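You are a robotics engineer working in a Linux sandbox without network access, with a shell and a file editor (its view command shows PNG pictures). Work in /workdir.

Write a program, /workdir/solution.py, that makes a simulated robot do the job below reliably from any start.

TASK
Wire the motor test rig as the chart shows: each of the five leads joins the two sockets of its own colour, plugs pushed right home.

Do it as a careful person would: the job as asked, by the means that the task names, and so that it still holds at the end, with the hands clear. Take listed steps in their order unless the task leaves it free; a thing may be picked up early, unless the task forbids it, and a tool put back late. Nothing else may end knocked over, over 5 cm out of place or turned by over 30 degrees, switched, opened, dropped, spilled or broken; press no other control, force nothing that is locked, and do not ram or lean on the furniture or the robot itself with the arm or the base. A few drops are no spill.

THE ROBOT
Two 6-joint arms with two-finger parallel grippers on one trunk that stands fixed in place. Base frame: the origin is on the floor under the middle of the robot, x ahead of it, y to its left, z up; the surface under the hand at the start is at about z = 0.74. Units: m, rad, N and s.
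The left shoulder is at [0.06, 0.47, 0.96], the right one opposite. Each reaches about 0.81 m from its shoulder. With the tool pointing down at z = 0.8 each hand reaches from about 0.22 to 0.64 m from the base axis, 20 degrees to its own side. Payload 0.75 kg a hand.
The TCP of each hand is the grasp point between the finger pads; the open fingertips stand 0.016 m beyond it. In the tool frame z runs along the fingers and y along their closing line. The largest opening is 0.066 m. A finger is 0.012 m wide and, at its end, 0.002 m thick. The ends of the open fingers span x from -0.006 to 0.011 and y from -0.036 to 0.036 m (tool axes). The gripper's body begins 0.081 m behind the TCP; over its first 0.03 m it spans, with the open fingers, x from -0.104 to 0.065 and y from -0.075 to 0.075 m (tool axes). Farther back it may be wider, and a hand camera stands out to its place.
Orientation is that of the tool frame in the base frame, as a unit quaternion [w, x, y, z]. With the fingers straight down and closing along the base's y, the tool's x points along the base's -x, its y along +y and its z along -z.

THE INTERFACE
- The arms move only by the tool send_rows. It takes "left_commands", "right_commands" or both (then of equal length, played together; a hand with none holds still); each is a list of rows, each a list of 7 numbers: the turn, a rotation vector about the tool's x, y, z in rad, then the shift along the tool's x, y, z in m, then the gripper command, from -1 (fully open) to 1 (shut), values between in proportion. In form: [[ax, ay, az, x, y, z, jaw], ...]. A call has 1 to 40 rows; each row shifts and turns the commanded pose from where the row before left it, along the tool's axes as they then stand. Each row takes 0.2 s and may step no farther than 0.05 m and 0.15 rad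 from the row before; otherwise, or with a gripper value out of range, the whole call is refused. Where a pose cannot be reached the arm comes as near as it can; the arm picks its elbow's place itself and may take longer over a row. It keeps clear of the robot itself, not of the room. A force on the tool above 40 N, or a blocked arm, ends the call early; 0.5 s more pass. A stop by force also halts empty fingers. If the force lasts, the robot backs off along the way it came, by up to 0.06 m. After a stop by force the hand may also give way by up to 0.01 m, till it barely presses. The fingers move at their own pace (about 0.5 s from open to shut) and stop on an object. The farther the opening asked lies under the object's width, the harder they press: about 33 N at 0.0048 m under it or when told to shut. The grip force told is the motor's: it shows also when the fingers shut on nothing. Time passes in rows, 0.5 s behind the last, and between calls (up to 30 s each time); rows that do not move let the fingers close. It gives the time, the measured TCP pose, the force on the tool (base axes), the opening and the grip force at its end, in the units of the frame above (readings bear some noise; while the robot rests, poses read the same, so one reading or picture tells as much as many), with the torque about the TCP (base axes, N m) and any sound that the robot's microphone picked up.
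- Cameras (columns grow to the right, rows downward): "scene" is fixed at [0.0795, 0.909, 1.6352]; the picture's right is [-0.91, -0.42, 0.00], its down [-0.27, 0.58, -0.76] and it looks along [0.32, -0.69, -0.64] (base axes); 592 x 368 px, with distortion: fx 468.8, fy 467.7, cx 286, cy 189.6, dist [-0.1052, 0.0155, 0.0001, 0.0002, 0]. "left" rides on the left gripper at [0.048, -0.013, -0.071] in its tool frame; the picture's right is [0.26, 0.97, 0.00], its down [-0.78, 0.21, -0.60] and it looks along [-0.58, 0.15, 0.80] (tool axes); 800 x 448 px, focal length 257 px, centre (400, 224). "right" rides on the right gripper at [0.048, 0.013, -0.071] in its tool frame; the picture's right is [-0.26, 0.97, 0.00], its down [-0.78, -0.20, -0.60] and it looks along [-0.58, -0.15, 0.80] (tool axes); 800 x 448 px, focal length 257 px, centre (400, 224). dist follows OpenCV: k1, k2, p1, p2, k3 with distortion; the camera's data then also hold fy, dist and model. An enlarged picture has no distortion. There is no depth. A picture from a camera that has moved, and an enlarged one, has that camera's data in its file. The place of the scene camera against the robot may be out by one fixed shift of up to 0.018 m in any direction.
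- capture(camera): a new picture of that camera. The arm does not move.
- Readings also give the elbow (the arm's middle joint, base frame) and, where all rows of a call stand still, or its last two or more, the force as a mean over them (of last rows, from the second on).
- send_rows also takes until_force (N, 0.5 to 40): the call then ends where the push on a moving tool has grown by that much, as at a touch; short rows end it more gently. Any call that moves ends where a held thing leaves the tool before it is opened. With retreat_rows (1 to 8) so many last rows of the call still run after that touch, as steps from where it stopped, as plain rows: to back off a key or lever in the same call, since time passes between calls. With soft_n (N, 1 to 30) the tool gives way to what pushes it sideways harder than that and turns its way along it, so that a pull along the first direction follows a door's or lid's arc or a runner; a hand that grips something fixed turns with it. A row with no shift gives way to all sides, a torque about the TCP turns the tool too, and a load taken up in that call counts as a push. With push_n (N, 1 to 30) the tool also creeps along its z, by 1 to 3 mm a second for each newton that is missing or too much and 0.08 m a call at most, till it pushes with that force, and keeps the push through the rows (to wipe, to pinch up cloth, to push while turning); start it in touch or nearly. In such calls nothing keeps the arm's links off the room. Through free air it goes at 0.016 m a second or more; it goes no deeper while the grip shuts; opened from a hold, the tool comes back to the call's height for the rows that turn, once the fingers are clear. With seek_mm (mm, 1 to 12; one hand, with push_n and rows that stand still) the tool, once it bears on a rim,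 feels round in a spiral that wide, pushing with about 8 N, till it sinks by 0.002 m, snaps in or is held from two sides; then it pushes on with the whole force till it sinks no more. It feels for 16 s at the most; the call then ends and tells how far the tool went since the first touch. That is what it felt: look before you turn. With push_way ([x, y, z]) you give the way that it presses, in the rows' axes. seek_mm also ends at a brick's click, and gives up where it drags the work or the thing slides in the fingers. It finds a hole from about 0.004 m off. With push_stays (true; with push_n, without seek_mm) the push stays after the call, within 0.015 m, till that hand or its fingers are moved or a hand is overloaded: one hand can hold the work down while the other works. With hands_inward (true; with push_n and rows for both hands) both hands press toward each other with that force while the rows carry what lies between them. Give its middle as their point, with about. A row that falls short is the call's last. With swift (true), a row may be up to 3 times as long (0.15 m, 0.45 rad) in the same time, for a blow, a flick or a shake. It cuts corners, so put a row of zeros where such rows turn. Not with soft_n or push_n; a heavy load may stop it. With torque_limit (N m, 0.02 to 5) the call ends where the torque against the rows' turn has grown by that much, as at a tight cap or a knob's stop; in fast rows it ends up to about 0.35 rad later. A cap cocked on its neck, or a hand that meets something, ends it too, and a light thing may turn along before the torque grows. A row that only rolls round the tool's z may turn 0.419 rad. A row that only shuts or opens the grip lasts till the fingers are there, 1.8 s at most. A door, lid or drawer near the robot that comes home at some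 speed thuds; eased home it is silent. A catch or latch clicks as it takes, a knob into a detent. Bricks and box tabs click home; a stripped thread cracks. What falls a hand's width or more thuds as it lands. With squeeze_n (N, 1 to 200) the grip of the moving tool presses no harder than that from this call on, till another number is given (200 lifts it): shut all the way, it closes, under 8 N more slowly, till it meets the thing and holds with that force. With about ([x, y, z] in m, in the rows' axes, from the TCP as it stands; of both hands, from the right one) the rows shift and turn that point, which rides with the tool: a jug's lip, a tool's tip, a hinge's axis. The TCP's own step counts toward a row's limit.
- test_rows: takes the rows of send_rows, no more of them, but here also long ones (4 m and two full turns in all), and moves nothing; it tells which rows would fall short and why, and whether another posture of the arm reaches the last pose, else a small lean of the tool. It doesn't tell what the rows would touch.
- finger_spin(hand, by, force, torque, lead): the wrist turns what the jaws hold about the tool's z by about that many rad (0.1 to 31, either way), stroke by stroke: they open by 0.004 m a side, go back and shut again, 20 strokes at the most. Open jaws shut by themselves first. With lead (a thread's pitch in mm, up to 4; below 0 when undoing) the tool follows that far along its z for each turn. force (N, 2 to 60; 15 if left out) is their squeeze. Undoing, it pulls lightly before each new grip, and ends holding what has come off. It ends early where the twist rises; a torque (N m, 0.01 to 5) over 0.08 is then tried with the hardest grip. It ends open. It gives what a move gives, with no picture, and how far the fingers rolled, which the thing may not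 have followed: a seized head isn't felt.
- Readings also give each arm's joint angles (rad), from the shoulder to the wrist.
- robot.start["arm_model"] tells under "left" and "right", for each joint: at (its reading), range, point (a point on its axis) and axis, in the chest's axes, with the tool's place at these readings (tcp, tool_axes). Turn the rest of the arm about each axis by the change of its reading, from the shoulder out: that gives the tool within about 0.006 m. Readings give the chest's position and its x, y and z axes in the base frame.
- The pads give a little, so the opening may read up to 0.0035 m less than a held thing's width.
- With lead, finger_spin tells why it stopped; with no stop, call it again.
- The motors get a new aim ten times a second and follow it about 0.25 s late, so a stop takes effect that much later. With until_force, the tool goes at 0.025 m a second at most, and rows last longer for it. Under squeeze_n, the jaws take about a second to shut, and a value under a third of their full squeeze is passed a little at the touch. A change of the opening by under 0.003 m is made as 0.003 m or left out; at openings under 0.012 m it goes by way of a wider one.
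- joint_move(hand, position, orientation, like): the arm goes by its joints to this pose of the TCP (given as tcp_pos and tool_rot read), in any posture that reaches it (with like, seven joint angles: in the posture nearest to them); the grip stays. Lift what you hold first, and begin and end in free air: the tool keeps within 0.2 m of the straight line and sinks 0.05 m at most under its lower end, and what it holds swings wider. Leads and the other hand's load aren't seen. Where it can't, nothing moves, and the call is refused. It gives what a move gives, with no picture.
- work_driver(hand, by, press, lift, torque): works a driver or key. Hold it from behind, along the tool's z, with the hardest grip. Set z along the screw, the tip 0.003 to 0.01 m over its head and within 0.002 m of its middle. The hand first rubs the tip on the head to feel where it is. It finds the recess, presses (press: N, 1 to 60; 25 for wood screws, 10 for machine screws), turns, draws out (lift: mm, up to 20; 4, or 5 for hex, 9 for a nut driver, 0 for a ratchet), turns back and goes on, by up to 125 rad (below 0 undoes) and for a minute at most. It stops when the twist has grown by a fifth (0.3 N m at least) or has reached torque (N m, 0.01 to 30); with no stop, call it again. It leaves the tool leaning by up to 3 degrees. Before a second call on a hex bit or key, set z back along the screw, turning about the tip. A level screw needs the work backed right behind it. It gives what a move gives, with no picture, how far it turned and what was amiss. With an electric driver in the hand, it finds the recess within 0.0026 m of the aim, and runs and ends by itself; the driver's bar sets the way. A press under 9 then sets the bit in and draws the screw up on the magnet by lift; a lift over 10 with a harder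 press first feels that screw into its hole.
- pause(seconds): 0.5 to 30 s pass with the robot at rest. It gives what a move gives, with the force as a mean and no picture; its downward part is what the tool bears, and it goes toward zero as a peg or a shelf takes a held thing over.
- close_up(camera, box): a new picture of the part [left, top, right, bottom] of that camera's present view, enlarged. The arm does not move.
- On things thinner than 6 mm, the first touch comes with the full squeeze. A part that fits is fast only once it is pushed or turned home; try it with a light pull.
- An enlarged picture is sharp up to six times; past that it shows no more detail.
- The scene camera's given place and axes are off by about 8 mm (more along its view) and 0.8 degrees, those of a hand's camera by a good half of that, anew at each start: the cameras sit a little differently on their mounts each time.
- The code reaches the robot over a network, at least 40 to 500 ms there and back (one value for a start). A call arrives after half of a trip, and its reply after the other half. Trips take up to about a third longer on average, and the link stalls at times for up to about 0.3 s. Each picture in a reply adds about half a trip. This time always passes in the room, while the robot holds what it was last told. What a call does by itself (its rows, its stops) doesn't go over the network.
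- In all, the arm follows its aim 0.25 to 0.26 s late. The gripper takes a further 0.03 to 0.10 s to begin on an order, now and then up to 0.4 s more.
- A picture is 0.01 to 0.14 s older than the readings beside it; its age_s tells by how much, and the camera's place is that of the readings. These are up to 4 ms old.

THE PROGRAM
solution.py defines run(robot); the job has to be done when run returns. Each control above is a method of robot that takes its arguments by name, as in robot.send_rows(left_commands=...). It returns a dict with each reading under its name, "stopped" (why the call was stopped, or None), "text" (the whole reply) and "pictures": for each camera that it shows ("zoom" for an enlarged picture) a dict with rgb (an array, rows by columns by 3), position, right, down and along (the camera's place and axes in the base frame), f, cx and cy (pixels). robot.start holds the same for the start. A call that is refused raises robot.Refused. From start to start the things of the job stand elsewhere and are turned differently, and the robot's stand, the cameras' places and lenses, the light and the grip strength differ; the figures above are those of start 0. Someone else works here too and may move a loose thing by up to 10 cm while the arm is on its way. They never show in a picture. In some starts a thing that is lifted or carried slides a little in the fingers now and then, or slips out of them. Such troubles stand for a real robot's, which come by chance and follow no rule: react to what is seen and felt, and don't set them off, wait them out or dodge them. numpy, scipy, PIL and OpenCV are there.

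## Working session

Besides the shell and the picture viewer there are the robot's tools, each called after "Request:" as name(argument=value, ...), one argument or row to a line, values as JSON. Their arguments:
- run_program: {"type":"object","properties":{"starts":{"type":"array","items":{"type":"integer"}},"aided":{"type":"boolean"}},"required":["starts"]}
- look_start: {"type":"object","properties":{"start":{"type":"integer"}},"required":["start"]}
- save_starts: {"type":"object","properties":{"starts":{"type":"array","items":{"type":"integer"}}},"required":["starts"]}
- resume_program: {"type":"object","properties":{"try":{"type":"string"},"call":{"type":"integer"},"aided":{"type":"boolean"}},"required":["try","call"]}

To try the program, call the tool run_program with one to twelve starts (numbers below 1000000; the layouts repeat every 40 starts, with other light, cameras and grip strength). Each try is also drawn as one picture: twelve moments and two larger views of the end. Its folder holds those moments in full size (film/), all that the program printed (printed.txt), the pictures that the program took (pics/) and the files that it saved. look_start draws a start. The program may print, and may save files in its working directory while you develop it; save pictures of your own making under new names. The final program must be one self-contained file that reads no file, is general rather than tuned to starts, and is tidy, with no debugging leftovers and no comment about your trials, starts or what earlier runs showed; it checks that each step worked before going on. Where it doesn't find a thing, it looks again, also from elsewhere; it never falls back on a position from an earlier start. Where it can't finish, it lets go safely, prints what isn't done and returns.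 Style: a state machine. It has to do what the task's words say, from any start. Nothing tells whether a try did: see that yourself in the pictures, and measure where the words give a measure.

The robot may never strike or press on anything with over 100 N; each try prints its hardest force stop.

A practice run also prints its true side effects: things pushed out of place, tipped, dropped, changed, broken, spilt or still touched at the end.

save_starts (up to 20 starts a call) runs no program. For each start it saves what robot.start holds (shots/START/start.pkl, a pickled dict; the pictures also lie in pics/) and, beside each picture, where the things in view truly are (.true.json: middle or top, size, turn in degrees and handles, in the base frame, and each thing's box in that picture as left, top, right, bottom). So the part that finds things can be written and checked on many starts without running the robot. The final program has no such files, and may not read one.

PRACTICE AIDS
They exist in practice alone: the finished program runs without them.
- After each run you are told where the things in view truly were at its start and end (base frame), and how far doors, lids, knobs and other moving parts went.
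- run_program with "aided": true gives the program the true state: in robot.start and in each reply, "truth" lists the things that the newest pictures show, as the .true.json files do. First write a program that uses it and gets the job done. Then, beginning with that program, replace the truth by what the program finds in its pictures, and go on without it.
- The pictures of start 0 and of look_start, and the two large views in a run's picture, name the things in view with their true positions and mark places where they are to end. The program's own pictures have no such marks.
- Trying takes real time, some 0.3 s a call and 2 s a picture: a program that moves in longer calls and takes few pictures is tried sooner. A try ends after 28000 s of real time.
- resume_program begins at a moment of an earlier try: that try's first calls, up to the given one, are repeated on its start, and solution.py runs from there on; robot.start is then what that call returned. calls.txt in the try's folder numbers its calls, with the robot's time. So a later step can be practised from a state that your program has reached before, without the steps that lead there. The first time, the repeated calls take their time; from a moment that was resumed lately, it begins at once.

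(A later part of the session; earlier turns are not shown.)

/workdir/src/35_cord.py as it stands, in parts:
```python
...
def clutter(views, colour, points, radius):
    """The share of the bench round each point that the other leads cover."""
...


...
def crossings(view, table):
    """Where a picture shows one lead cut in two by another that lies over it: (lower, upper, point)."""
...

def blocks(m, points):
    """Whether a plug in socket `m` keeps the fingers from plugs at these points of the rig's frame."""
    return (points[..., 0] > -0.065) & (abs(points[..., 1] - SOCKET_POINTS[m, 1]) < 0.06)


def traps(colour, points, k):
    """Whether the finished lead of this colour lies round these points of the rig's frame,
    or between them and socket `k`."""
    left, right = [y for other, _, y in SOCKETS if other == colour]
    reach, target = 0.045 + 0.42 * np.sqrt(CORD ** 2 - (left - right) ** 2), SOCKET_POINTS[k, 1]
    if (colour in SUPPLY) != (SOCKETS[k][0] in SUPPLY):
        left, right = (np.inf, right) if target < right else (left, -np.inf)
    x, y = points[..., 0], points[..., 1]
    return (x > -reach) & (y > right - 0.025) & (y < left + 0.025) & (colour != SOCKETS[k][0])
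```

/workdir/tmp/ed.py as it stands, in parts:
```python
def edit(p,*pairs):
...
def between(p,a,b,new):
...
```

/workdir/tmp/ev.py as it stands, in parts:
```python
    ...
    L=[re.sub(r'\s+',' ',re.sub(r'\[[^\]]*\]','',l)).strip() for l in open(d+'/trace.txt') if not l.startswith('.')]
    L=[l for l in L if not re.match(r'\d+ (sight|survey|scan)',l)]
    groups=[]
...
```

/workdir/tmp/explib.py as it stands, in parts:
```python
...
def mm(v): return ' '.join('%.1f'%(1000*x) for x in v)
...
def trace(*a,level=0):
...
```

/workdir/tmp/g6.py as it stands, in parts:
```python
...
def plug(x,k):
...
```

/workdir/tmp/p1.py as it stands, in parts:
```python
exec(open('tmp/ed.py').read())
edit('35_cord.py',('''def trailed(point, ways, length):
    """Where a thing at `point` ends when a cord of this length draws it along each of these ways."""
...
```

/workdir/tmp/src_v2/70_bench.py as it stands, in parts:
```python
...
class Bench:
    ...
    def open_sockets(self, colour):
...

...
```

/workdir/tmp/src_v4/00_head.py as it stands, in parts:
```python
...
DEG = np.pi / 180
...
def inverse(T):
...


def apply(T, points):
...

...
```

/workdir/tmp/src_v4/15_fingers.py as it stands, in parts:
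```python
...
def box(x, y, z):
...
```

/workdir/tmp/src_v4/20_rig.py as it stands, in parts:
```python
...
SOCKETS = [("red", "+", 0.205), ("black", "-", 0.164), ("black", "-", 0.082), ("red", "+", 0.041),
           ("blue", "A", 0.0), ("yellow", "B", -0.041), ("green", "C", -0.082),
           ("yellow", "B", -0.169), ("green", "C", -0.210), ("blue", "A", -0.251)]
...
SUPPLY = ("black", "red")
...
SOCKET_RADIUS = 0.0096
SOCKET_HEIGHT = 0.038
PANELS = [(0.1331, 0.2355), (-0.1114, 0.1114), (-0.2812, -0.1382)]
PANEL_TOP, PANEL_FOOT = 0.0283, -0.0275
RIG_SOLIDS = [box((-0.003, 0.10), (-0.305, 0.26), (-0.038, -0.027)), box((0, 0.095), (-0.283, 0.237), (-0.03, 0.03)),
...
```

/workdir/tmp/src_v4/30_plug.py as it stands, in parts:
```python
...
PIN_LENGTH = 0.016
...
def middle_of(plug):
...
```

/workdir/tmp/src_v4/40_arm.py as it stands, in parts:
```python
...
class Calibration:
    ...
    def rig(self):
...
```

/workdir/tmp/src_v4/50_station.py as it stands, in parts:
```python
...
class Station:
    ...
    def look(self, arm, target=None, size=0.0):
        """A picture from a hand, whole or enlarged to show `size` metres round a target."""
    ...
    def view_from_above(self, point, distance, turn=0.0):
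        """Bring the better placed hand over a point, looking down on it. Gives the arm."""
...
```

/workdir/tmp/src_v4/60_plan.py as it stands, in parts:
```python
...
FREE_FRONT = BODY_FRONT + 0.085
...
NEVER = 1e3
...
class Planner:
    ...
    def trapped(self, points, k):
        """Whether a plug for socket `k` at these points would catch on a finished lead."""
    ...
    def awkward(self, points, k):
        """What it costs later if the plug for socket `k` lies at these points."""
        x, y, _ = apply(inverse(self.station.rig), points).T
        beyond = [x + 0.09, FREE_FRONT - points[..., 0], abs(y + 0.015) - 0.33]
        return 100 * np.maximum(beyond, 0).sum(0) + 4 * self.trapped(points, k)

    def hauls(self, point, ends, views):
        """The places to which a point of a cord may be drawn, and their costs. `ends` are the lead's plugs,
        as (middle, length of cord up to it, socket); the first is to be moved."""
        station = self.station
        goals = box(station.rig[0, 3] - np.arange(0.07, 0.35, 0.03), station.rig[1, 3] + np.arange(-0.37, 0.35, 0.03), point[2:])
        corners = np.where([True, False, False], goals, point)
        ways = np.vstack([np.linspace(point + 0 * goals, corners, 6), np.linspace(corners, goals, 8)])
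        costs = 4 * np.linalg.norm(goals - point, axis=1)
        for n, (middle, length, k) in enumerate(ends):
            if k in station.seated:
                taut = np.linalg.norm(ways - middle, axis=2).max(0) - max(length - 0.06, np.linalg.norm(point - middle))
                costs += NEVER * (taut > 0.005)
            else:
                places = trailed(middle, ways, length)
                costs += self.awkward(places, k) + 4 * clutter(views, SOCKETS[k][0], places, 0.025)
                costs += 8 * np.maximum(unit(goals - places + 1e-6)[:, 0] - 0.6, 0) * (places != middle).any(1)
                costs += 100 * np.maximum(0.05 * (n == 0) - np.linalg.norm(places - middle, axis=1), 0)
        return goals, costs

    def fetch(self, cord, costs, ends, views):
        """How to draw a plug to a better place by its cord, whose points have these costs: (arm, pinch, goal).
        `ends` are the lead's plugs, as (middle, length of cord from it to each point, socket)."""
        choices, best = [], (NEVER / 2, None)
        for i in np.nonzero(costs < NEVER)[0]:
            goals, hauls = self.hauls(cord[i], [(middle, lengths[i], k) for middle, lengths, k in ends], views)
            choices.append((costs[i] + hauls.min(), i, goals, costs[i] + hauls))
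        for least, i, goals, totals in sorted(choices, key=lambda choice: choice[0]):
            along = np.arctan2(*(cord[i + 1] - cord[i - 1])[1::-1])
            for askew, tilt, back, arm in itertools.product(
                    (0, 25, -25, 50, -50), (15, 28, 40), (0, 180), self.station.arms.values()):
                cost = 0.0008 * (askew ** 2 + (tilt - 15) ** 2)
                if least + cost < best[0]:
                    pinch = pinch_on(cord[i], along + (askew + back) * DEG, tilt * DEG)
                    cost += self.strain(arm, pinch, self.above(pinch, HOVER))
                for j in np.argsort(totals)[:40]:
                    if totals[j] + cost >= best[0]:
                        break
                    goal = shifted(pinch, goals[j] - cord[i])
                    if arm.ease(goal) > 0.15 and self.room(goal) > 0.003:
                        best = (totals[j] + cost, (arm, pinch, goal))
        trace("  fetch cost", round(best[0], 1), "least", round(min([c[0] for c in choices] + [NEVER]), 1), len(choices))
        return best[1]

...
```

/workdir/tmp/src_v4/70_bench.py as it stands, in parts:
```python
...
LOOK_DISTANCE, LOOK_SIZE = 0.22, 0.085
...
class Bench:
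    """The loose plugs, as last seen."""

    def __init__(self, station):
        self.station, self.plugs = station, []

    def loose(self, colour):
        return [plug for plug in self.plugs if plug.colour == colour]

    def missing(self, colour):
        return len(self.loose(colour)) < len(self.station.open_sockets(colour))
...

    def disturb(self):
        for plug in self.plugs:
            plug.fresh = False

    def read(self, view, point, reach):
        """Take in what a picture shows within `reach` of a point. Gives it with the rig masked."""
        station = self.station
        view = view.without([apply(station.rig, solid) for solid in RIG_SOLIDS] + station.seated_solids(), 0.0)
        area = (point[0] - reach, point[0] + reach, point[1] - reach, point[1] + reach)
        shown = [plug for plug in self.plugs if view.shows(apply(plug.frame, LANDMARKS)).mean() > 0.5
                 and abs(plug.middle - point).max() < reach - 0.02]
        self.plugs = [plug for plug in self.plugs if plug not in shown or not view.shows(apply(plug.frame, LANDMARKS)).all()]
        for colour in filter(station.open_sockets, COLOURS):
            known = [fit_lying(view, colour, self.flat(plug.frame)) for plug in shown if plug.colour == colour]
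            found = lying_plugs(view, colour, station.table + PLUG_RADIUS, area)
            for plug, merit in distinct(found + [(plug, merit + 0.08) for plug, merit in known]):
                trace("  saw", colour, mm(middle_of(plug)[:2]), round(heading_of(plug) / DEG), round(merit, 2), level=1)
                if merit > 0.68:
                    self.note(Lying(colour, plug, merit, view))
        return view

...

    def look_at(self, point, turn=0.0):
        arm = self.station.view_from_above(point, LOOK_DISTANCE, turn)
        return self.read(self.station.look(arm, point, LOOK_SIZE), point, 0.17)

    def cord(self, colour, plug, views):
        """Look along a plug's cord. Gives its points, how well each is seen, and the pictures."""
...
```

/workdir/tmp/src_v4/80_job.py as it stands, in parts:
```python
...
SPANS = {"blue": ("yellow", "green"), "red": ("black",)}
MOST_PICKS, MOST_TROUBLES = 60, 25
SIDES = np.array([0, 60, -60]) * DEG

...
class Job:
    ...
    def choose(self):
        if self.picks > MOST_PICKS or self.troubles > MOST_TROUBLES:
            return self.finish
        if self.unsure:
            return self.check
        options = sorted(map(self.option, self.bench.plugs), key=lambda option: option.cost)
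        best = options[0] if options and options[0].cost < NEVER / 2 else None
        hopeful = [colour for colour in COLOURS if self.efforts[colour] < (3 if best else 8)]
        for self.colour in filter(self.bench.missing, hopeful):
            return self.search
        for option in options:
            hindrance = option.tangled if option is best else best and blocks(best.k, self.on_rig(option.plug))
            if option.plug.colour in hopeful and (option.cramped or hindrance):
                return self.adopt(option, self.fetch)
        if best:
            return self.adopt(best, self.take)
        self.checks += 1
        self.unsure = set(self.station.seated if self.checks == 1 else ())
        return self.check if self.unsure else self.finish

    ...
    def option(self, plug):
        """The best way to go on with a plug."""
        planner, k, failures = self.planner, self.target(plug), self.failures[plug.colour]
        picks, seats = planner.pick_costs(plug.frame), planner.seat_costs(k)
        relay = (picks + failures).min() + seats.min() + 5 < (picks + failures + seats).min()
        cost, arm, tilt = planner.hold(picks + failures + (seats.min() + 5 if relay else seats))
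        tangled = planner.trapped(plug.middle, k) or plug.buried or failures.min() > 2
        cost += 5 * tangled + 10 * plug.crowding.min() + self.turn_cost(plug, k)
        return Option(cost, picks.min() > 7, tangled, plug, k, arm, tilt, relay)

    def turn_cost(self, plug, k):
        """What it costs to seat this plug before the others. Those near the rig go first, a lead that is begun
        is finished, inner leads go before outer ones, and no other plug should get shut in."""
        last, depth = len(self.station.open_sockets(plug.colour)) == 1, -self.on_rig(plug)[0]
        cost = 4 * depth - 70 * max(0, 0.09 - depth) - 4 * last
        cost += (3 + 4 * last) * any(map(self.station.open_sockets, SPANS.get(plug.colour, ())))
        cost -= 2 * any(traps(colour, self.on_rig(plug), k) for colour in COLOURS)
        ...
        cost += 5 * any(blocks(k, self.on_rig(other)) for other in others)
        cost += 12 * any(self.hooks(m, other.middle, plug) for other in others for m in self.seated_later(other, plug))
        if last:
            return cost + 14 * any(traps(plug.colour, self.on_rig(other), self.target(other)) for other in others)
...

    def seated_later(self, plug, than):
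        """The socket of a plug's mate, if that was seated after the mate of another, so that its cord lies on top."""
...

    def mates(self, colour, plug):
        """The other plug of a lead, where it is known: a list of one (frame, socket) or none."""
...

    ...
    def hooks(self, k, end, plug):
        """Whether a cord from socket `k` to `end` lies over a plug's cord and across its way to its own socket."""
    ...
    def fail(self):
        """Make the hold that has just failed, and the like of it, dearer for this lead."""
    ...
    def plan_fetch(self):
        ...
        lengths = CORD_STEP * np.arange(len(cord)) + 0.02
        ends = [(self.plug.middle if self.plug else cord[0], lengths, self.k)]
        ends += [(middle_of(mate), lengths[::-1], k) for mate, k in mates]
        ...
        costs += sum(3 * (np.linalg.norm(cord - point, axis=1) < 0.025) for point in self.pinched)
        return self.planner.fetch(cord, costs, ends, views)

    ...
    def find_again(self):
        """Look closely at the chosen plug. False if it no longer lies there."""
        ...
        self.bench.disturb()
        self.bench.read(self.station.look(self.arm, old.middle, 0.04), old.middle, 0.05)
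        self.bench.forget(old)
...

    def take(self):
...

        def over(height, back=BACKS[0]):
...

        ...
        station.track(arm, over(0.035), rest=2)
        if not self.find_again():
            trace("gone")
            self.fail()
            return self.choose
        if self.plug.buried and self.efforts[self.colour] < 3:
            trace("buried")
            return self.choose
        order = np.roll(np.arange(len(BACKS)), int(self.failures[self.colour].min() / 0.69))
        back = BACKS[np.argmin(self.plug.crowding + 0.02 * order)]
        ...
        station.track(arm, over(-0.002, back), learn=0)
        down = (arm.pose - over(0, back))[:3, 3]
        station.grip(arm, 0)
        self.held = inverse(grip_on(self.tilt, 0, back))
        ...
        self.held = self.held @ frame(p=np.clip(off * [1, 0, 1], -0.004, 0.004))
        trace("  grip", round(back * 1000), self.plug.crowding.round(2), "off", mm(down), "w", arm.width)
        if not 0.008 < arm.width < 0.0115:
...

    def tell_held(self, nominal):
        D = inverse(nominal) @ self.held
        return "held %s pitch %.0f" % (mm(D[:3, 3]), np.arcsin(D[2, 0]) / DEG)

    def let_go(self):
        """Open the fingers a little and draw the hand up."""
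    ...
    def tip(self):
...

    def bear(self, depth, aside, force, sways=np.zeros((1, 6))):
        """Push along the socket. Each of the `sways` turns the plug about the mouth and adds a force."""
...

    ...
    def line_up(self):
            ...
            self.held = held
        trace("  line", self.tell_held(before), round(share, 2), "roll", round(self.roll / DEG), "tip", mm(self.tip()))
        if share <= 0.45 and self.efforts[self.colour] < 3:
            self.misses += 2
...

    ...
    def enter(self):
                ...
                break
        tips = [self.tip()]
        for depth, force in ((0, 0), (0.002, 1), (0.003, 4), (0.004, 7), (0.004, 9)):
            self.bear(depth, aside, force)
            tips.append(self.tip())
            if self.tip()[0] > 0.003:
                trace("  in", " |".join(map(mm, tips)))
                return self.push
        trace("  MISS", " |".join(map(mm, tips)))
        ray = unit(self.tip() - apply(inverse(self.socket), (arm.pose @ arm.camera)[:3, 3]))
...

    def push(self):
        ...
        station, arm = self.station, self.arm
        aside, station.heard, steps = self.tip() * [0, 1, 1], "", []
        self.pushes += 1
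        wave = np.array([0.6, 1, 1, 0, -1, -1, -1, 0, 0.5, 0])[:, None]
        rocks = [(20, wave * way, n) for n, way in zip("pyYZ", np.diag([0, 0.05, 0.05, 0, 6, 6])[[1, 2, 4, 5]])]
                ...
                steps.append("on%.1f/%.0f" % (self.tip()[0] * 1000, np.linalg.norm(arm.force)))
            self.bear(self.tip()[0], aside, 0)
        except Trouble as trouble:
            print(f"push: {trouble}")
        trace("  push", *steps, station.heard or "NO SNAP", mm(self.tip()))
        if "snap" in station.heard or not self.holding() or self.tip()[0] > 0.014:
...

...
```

```bash
cd /workdir && cat > tmp/p2.py <<'E'
exec(open('tmp/ed.py').read())
edit('20_rig.py',('''SOCKET_HEIGHT = 0.038
''','''SOCKET_HEIGHT = 0.038
BENCH_DEPTH = 0.29
'''))
edit('35_cord.py',('''def blocks(m, points):''','''def foreign(colour, other):
    """Whether one is a supply lead and the other a motor lead. Hooked together, such two are too short."""
    return (colour in SUPPLY) != (other in SUPPLY)


def blocks(m, points):'''),
('''    if (colour in SUPPLY) != (SOCKETS[k][0] in SUPPLY):''','''    if foreign(colour, SOCKETS[k][0]):'''))
edit('60_plan.py',
('''        beyond = [x + 0.09, FREE_FRONT - points[..., 0], abs(y + 0.015) - 0.33]
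''','''        beyond = [x + 0.09, np.maximum(FREE_FRONT - points[..., 0], 0.05 - BENCH_DEPTH - x), abs(y + 0.015) - 0.33]
'''),
('''        as (middle, length of cord up to it, socket); the first is to be moved."""
        station = self.station
        goals = box(station.rig[0, 3] - np.arange(0.07, 0.35, 0.03), station.rig[1, 3] + np.arange(-0.37, 0.35, 0.03), point[2:])
''','''        as (middle, length of cord up to it, socket, how far it should move)."""
        station, (x, y, _) = self.station, self.station.rig[:3, 3]
        goals = box(x - np.arange(0.06, BENCH_DEPTH, 0.03), y + np.arange(-0.37, 0.35, 0.03), point[2:])
'''),
('''        for n, (middle, length, k) in enumerate(ends):''','''        for middle, length, k, need in ends:'''),
('''100 * np.maximum(0.05 * (n == 0) - np.linalg.norm(places - middle, axis=1), 0)''','''70 * np.maximum(need - np.linalg.norm(places - middle, axis=1), 0)'''),
('''        `ends` are the lead's plugs, as (middle, length of cord from it to each point, socket)."""''','''        `ends` are as for `hauls`, with the length of cord to each of the points."""'''),
('''[(middle, lengths[i], k) for middle, lengths, k in ends]''','''[(middle, lengths[i], *rest) for middle, lengths, *rest in ends]'''))
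edit('70_bench.py',
('''    """The loose plugs, as last seen."""
''','''    """The loose plugs, as last seen, and which lead lies over which."""
'''),
('''self.station, self.plugs = station, []''','''self.station, self.plugs, self.layers = station, [], None'''),
('''    def disturb(self):
''','''    def over(self, colour):
        return [upper for lower, upper in self.layers if lower == colour]

    def disturb(self):
        self.layers = None
'''),
('''    def read(self, view, point, reach):
        """Take in what a picture shows within `reach` of a point. Gives it with the rig masked."""''',
'''    def read(self, view, point, reach, trust=0.08):
        """Take in what a picture shows within `reach` of a point, with some `trust` in the plugs known
        to lie there. Gives it with the rig masked."""'''),
('merit + 0.08','merit + trust'),
('''    def look_at(self, point, turn=0.0):
        arm = self.station.view_from_above(point, LOOK_DISTANCE, turn)
        return self.read(self.station.look(arm, point, LOOK_SIZE), point, 0.17)
''','''    def look_at(self, point, turn=0.0, scale=1.0):
        arm = self.station.view_from_above(point, LOOK_DISTANCE * scale, turn)
        return self.read(self.station.look(arm, point, LOOK_SIZE * scale), point, 0.17 * scale)

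    def overlook(self):
        """See how the leads cross in the middle, where the supply leads and the motor leads meet."""
        view = self.look_at(apply(self.station.rig, [-0.12, 0.02, -SOCKET_HEIGHT]), scale=1.6)
        self.layers = {(lower, upper) for lower, upper, _ in crossings(view, self.station.table)}
        trace("layers", *sorted(upper[:3] + "/" + lower[:3] for lower, upper in self.layers))
'''))
edit('80_job.py',
('''MOST_PICKS, MOST_TROUBLES = 60, 25
''','''MOST_PICKS, MOST_TROUBLES, PATIENCE = 70, 25, 5
ROCKS = [np.outer([0.6, 1, 1, 0, -1, -1, -1, 0, 0.5, 0], way) for way in np.diag([0, 0.05, 0.05, 0, 6, 6])[[1, 2, 5, 4, 1]]]
STILL = np.zeros((1, 6))
'''),
('''            return self.check
        options = sorted''','''            return self.check
        if self.bench.layers is None:
            self.bench.overlook()
        options = sorted'''),
('''self.efforts[colour] < (3 if best else 8)]''','''self.efforts[colour] < PATIENCE * (1 if best else 2)]'''),
('''        tangled = planner.trapped(plug.middle, k) or plug.buried or failures.min() > 2
''','''        tangled = planner.trapped(plug.middle, k) or plug.buried or failures.min() > 2
        tangled = tangled or any(self.links(plug.colour, upper) for upper in self.bench.over(plug.colour))
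'''),
('''    def turn_cost(self, plug, k):
        """What it costs to seat this plug before the others. Those near the rig go first, a lead that is begun
        is finished, inner leads go before outer ones, and no other plug should get shut in."""
''','''    def links(self, lower, upper):
        """Whether a lead that passes under another would stay hooked to it when its next plug is seated."""
        return foreign(lower, upper) and all(len(self.station.open_sockets(colour)) < 2 for colour in (lower, upper))

    def turn_cost(self, plug, k):
        """What it costs to seat this plug before the others. Those near the rig go first, a lead that is begun is
        finished, inner leads go before outer ones, upper before lower, and no other plug should get shut in."""
'''),
('''        cost += 12 * any(self.hooks(m, other.middle, plug) for other in others for m in self.seated_later(other, plug))
''','''        for upper in self.bench.over(plug.colour):
            cost += (0, 8, 3)[len(self.station.open_sockets(upper))] * (1 if foreign(plug.colour, upper) else 0.4)
'''),
('''        if not self.find_again():
            trace("gone")
            self.fail()
            return self.choose
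        if self.plug.buried and self.efforts[self.colour] < 3:
            trace("buried")
            return self.choose
''','''        if not self.find_again():
            trace("gone")
            self.fail()
            return self.choose
        if self.plug.buried and self.efforts[self.colour] < PATIENCE:
            trace("buried")
            return self.fetch
'''),
('old.middle, 0.04), old.middle, 0.05)','old.middle, 0.04), old.middle, 0.05, 0.2)'),
('''        down = (arm.pose - over(0, back))[:3, 3]
''',''),
('''"off", mm(down), "w"''','''"off", mm(off), "w"'''),
('''    def tell_held(self, nominal):
        D = inverse(nominal) @ self.held
        return "held %s pitch %.0f" % (mm(D[:3, 3]), np.arcsin(D[2, 0]) / DEG)

''',''),
('self.tell_held(before)','tell_held(before, self.held)'),
('''if share <= 0.45 and self.efforts[self.colour] < 3:''','''if share <= 0.45 and self.failures[self.colour].min() < 2:'''),
('sways=np.zeros((1, 6))','sways=STILL'),
('''        tips = [self.tip()]
''',''),
('''            tips.append(self.tip())
''','''            trace("   tip", mm(self.tip()), level=1)
'''),
('''trace("  in", " |".join(map(mm, tips)))''','''trace("  in", mm(self.tip()))'''),
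('''trace("  MISS", " |".join(map(mm, tips)))''','''trace("  MISS", mm(self.tip()))'''),
('''        aside, station.heard, steps = self.tip() * [0, 1, 1], "", []
''','''        aside, station.heard, most = self.tip() * [0, 1, 1], "", 0
'''),
('''trace("  push", *steps, station''','''trace("  push", station'''))
between('80_job.py','    def seated_later(','    def mates(','')
between('80_job.py','        wave = np.array(','            self.bear(self.tip()[0], aside, 0)','''        try:
            for force, sways in [(force, STILL) for force in (7, 11, 14, 17, 20)] + [(20, rock) for rock in ROCKS]:
                most = min(force, most + (32 - np.linalg.norm(arm.force)) / 2) if force > 11 else force
                self.bear(self.tip()[0] + 0.001, aside, most, sways)
                trace("   bear", len(sways), mm(self.tip()), round(np.linalg.norm(arm.force)), level=1)
                if "snap" in station.heard or self.tip()[0] > PIN_LENGTH + 0.006:
                    break
            if "snap" in station.heard:
                self.bear(self.tip()[0] + 0.001, aside, most)
''')
between('80_job.py','        ends = [(self.plug.middle if','        return self.planner.fetch(','''        hooks = [np.linalg.norm((cord - point)[:, :2], axis=1) for view in views
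                 for lower, upper, point in crossings(view, station.table) if lower == colour and self.links(lower, upper)]
        hooked = max((lengths[apart.argmin()] for apart in hooks if apart.min() < 0.02), default=0)
        trace("  hooked", hooked, level=1)
        ends = [(self.plug.middle if self.plug else cord[0], lengths, self.k, max(0.06, hooked + 0.02))]
        ends += [(middle_of(mate), lengths[::-1], k, 0) for mate, k in mates]
        usable = (ndimage.minimum_filter1d(seen, 3, mode="constant") > 0.5) & (cord[:, 2] < station.table + 0.012)
        usable &= (np.arange(len(cord)) % 2 == self.efforts[colour] % 2) & (np.minimum(lengths, lengths[::-1]) > 0.035)
        usable &= cord[:, 0] > station.rig[0, 3] - BENCH_DEPTH + 0.012
        costs = np.where(usable, 8 * lengths + 25 * clutter(views, colour, cord, 0.016) + 12 * (lengths < hooked), NEVER)
        costs += sum(3 * (np.linalg.norm(cord - point, axis=1) < 0.025) for point in self.pinched)
''')
E
cat tmp/ed.py; python3 tmp/p2.py; cat >> tmp/explib.py <<'E'
def tell_held(nominal, held):
    D = inverse(nominal) @ held
    return "held %s pitch %.0f" % (mm(D[:3, 3]), np.arcsin(D[2, 0]) / DEG)
E
sed -i 's/(sight|survey|scan)/(sight|survey|scan|layers)/' tmp/ev.py tmp/tr.sh; tmp/build.sh tmp/dev.py; python3 tmp/names.py; sed -n '/def plan_fetch/,/def fetch/p;/def push/,/def regrip/p' src/80_job.py
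```

```text
def edit(p,*pairs):
    p='/workdir/src/'+p; s=open(p).read()
    for a,b in pairs:
        assert s.count(a)==1,(p,a,s.count(a))
        s=s.replace(a,b)
    open(p,'w').write(s)
def between(p,a,b,new):
    p='/workdir/src/'+p; s=open(p).read(); i=s.index(a); j=s.index(b,i) if b else len(s)
    open(p,'w').write(s[:i]+new+s[j:])
2002 solution.py
undefined set()
unused {'reading_pose', '__getattr__', 'peek', 'true_plugs', '__init__'}
attrs {'cramped'}
    def plan_fetch(self):
        """Follow the cord from the chosen plug or, if that isn't found, from its mate: (arm, pinch, goal) or None."""
        station, bench, colour = self.station, self.bench, self.colour
        views = [bench.look_at(self.plug.middle)] if self.plug else []
        self.plug = self.plug and bench.near(self.plug, 0.025)
        mates = self.mates(colour, self.plug)
        if not self.plug and (not mates or not bench.missing(colour)):
            return None
        cord, seen, views = bench.cord(colour, self.plug.frame if self.plug else mates[0][0], views)
        if not self.plug:
            cord, seen = cord[::-1], seen[::-1]
            self.k = next(k for k in station.open_sockets(colour) if k != mates[0][1])
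        lengths = CORD_STEP * np.arange(len(cord)) + 0.02
        hooks = [np.linalg.norm((cord - point)[:, :2], axis=1) for view in views
                 for lower, upper, point in crossings(view, station.table) if lower == colour and self.links(lower, upper)]
        hooked = max((lengths[apart.argmin()] for apart in hooks if apart.min() < 0.02), default=0)
        trace("  hooked", hooked, level=1)
        ends = [(self.plug.middle if self.plug else cord[0], lengths, self.k, max(0.06, hooked + 0.02))]
        ends += [(middle_of(mate), lengths[::-1], k, 0) for mate, k in mates]
        usable = (ndimage.minimum_filter1d(seen, 3, mode="constant") > 0.5) & (cord[:, 2] < station.table + 0.012)
        usable &= (np.arange(len(cord)) % 2 == self.efforts[colour] % 2) & (np.minimum(lengths, lengths[::-1]) > 0.035)
        usable &= cord[:, 0] > station.rig[0, 3] - BENCH_DEPTH + 0.012
        costs = np.where(usable, 8 * lengths + 25 * clutter(views, colour, cord, 0.016) + 12 * (lengths < hooked), NEVER)
        costs += sum(3 * (np.linalg.norm(cord - point, axis=1) < 0.025) for point in self.pinched)
        return self.planner.fetch(cord, costs, ends, views)

    def fetch(self):
    def push(self):
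        """Push straight on, harder and harder, till the plug snaps home; where it binds, rock it."""
        station, arm = self.station, self.arm
        aside, station.heard, most = self.tip() * [0, 1, 1], "", 0
        self.pushes += 1
        try:
            for force, sways in [(force, STILL) for force in (7, 11, 14, 17, 20)] + [(20, rock) for rock in ROCKS]:
                most = min(force, most + (32 - np.linalg.norm(arm.force)) / 2) if force > 11 else force
                self.bear(self.tip()[0] + 0.001, aside, most, sways)
                trace("   bear", len(sways), mm(self.tip()), round(np.linalg.norm(arm.force)), level=1)
                if "snap" in station.heard or self.tip()[0] > PIN_LENGTH + 0.006:
                    break
            if "snap" in station.heard:
                self.bear(self.tip()[0] + 0.001, aside, most)
            self.bear(self.tip()[0], aside, 0)
        except Trouble as trouble:
            print(f"push: {trouble}")
        trace("  push", station.heard or "NO SNAP", mm(self.tip()))
        if "snap" in station.heard or not self.holding() or self.tip()[0] > 0.014:
            return self.release
        if self.tip()[0] < 0.007 and self.k not in station.seated:
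            return self.back_off
        return self.regrip if self.pushes < 3 else self.release

    def regrip(self):
```

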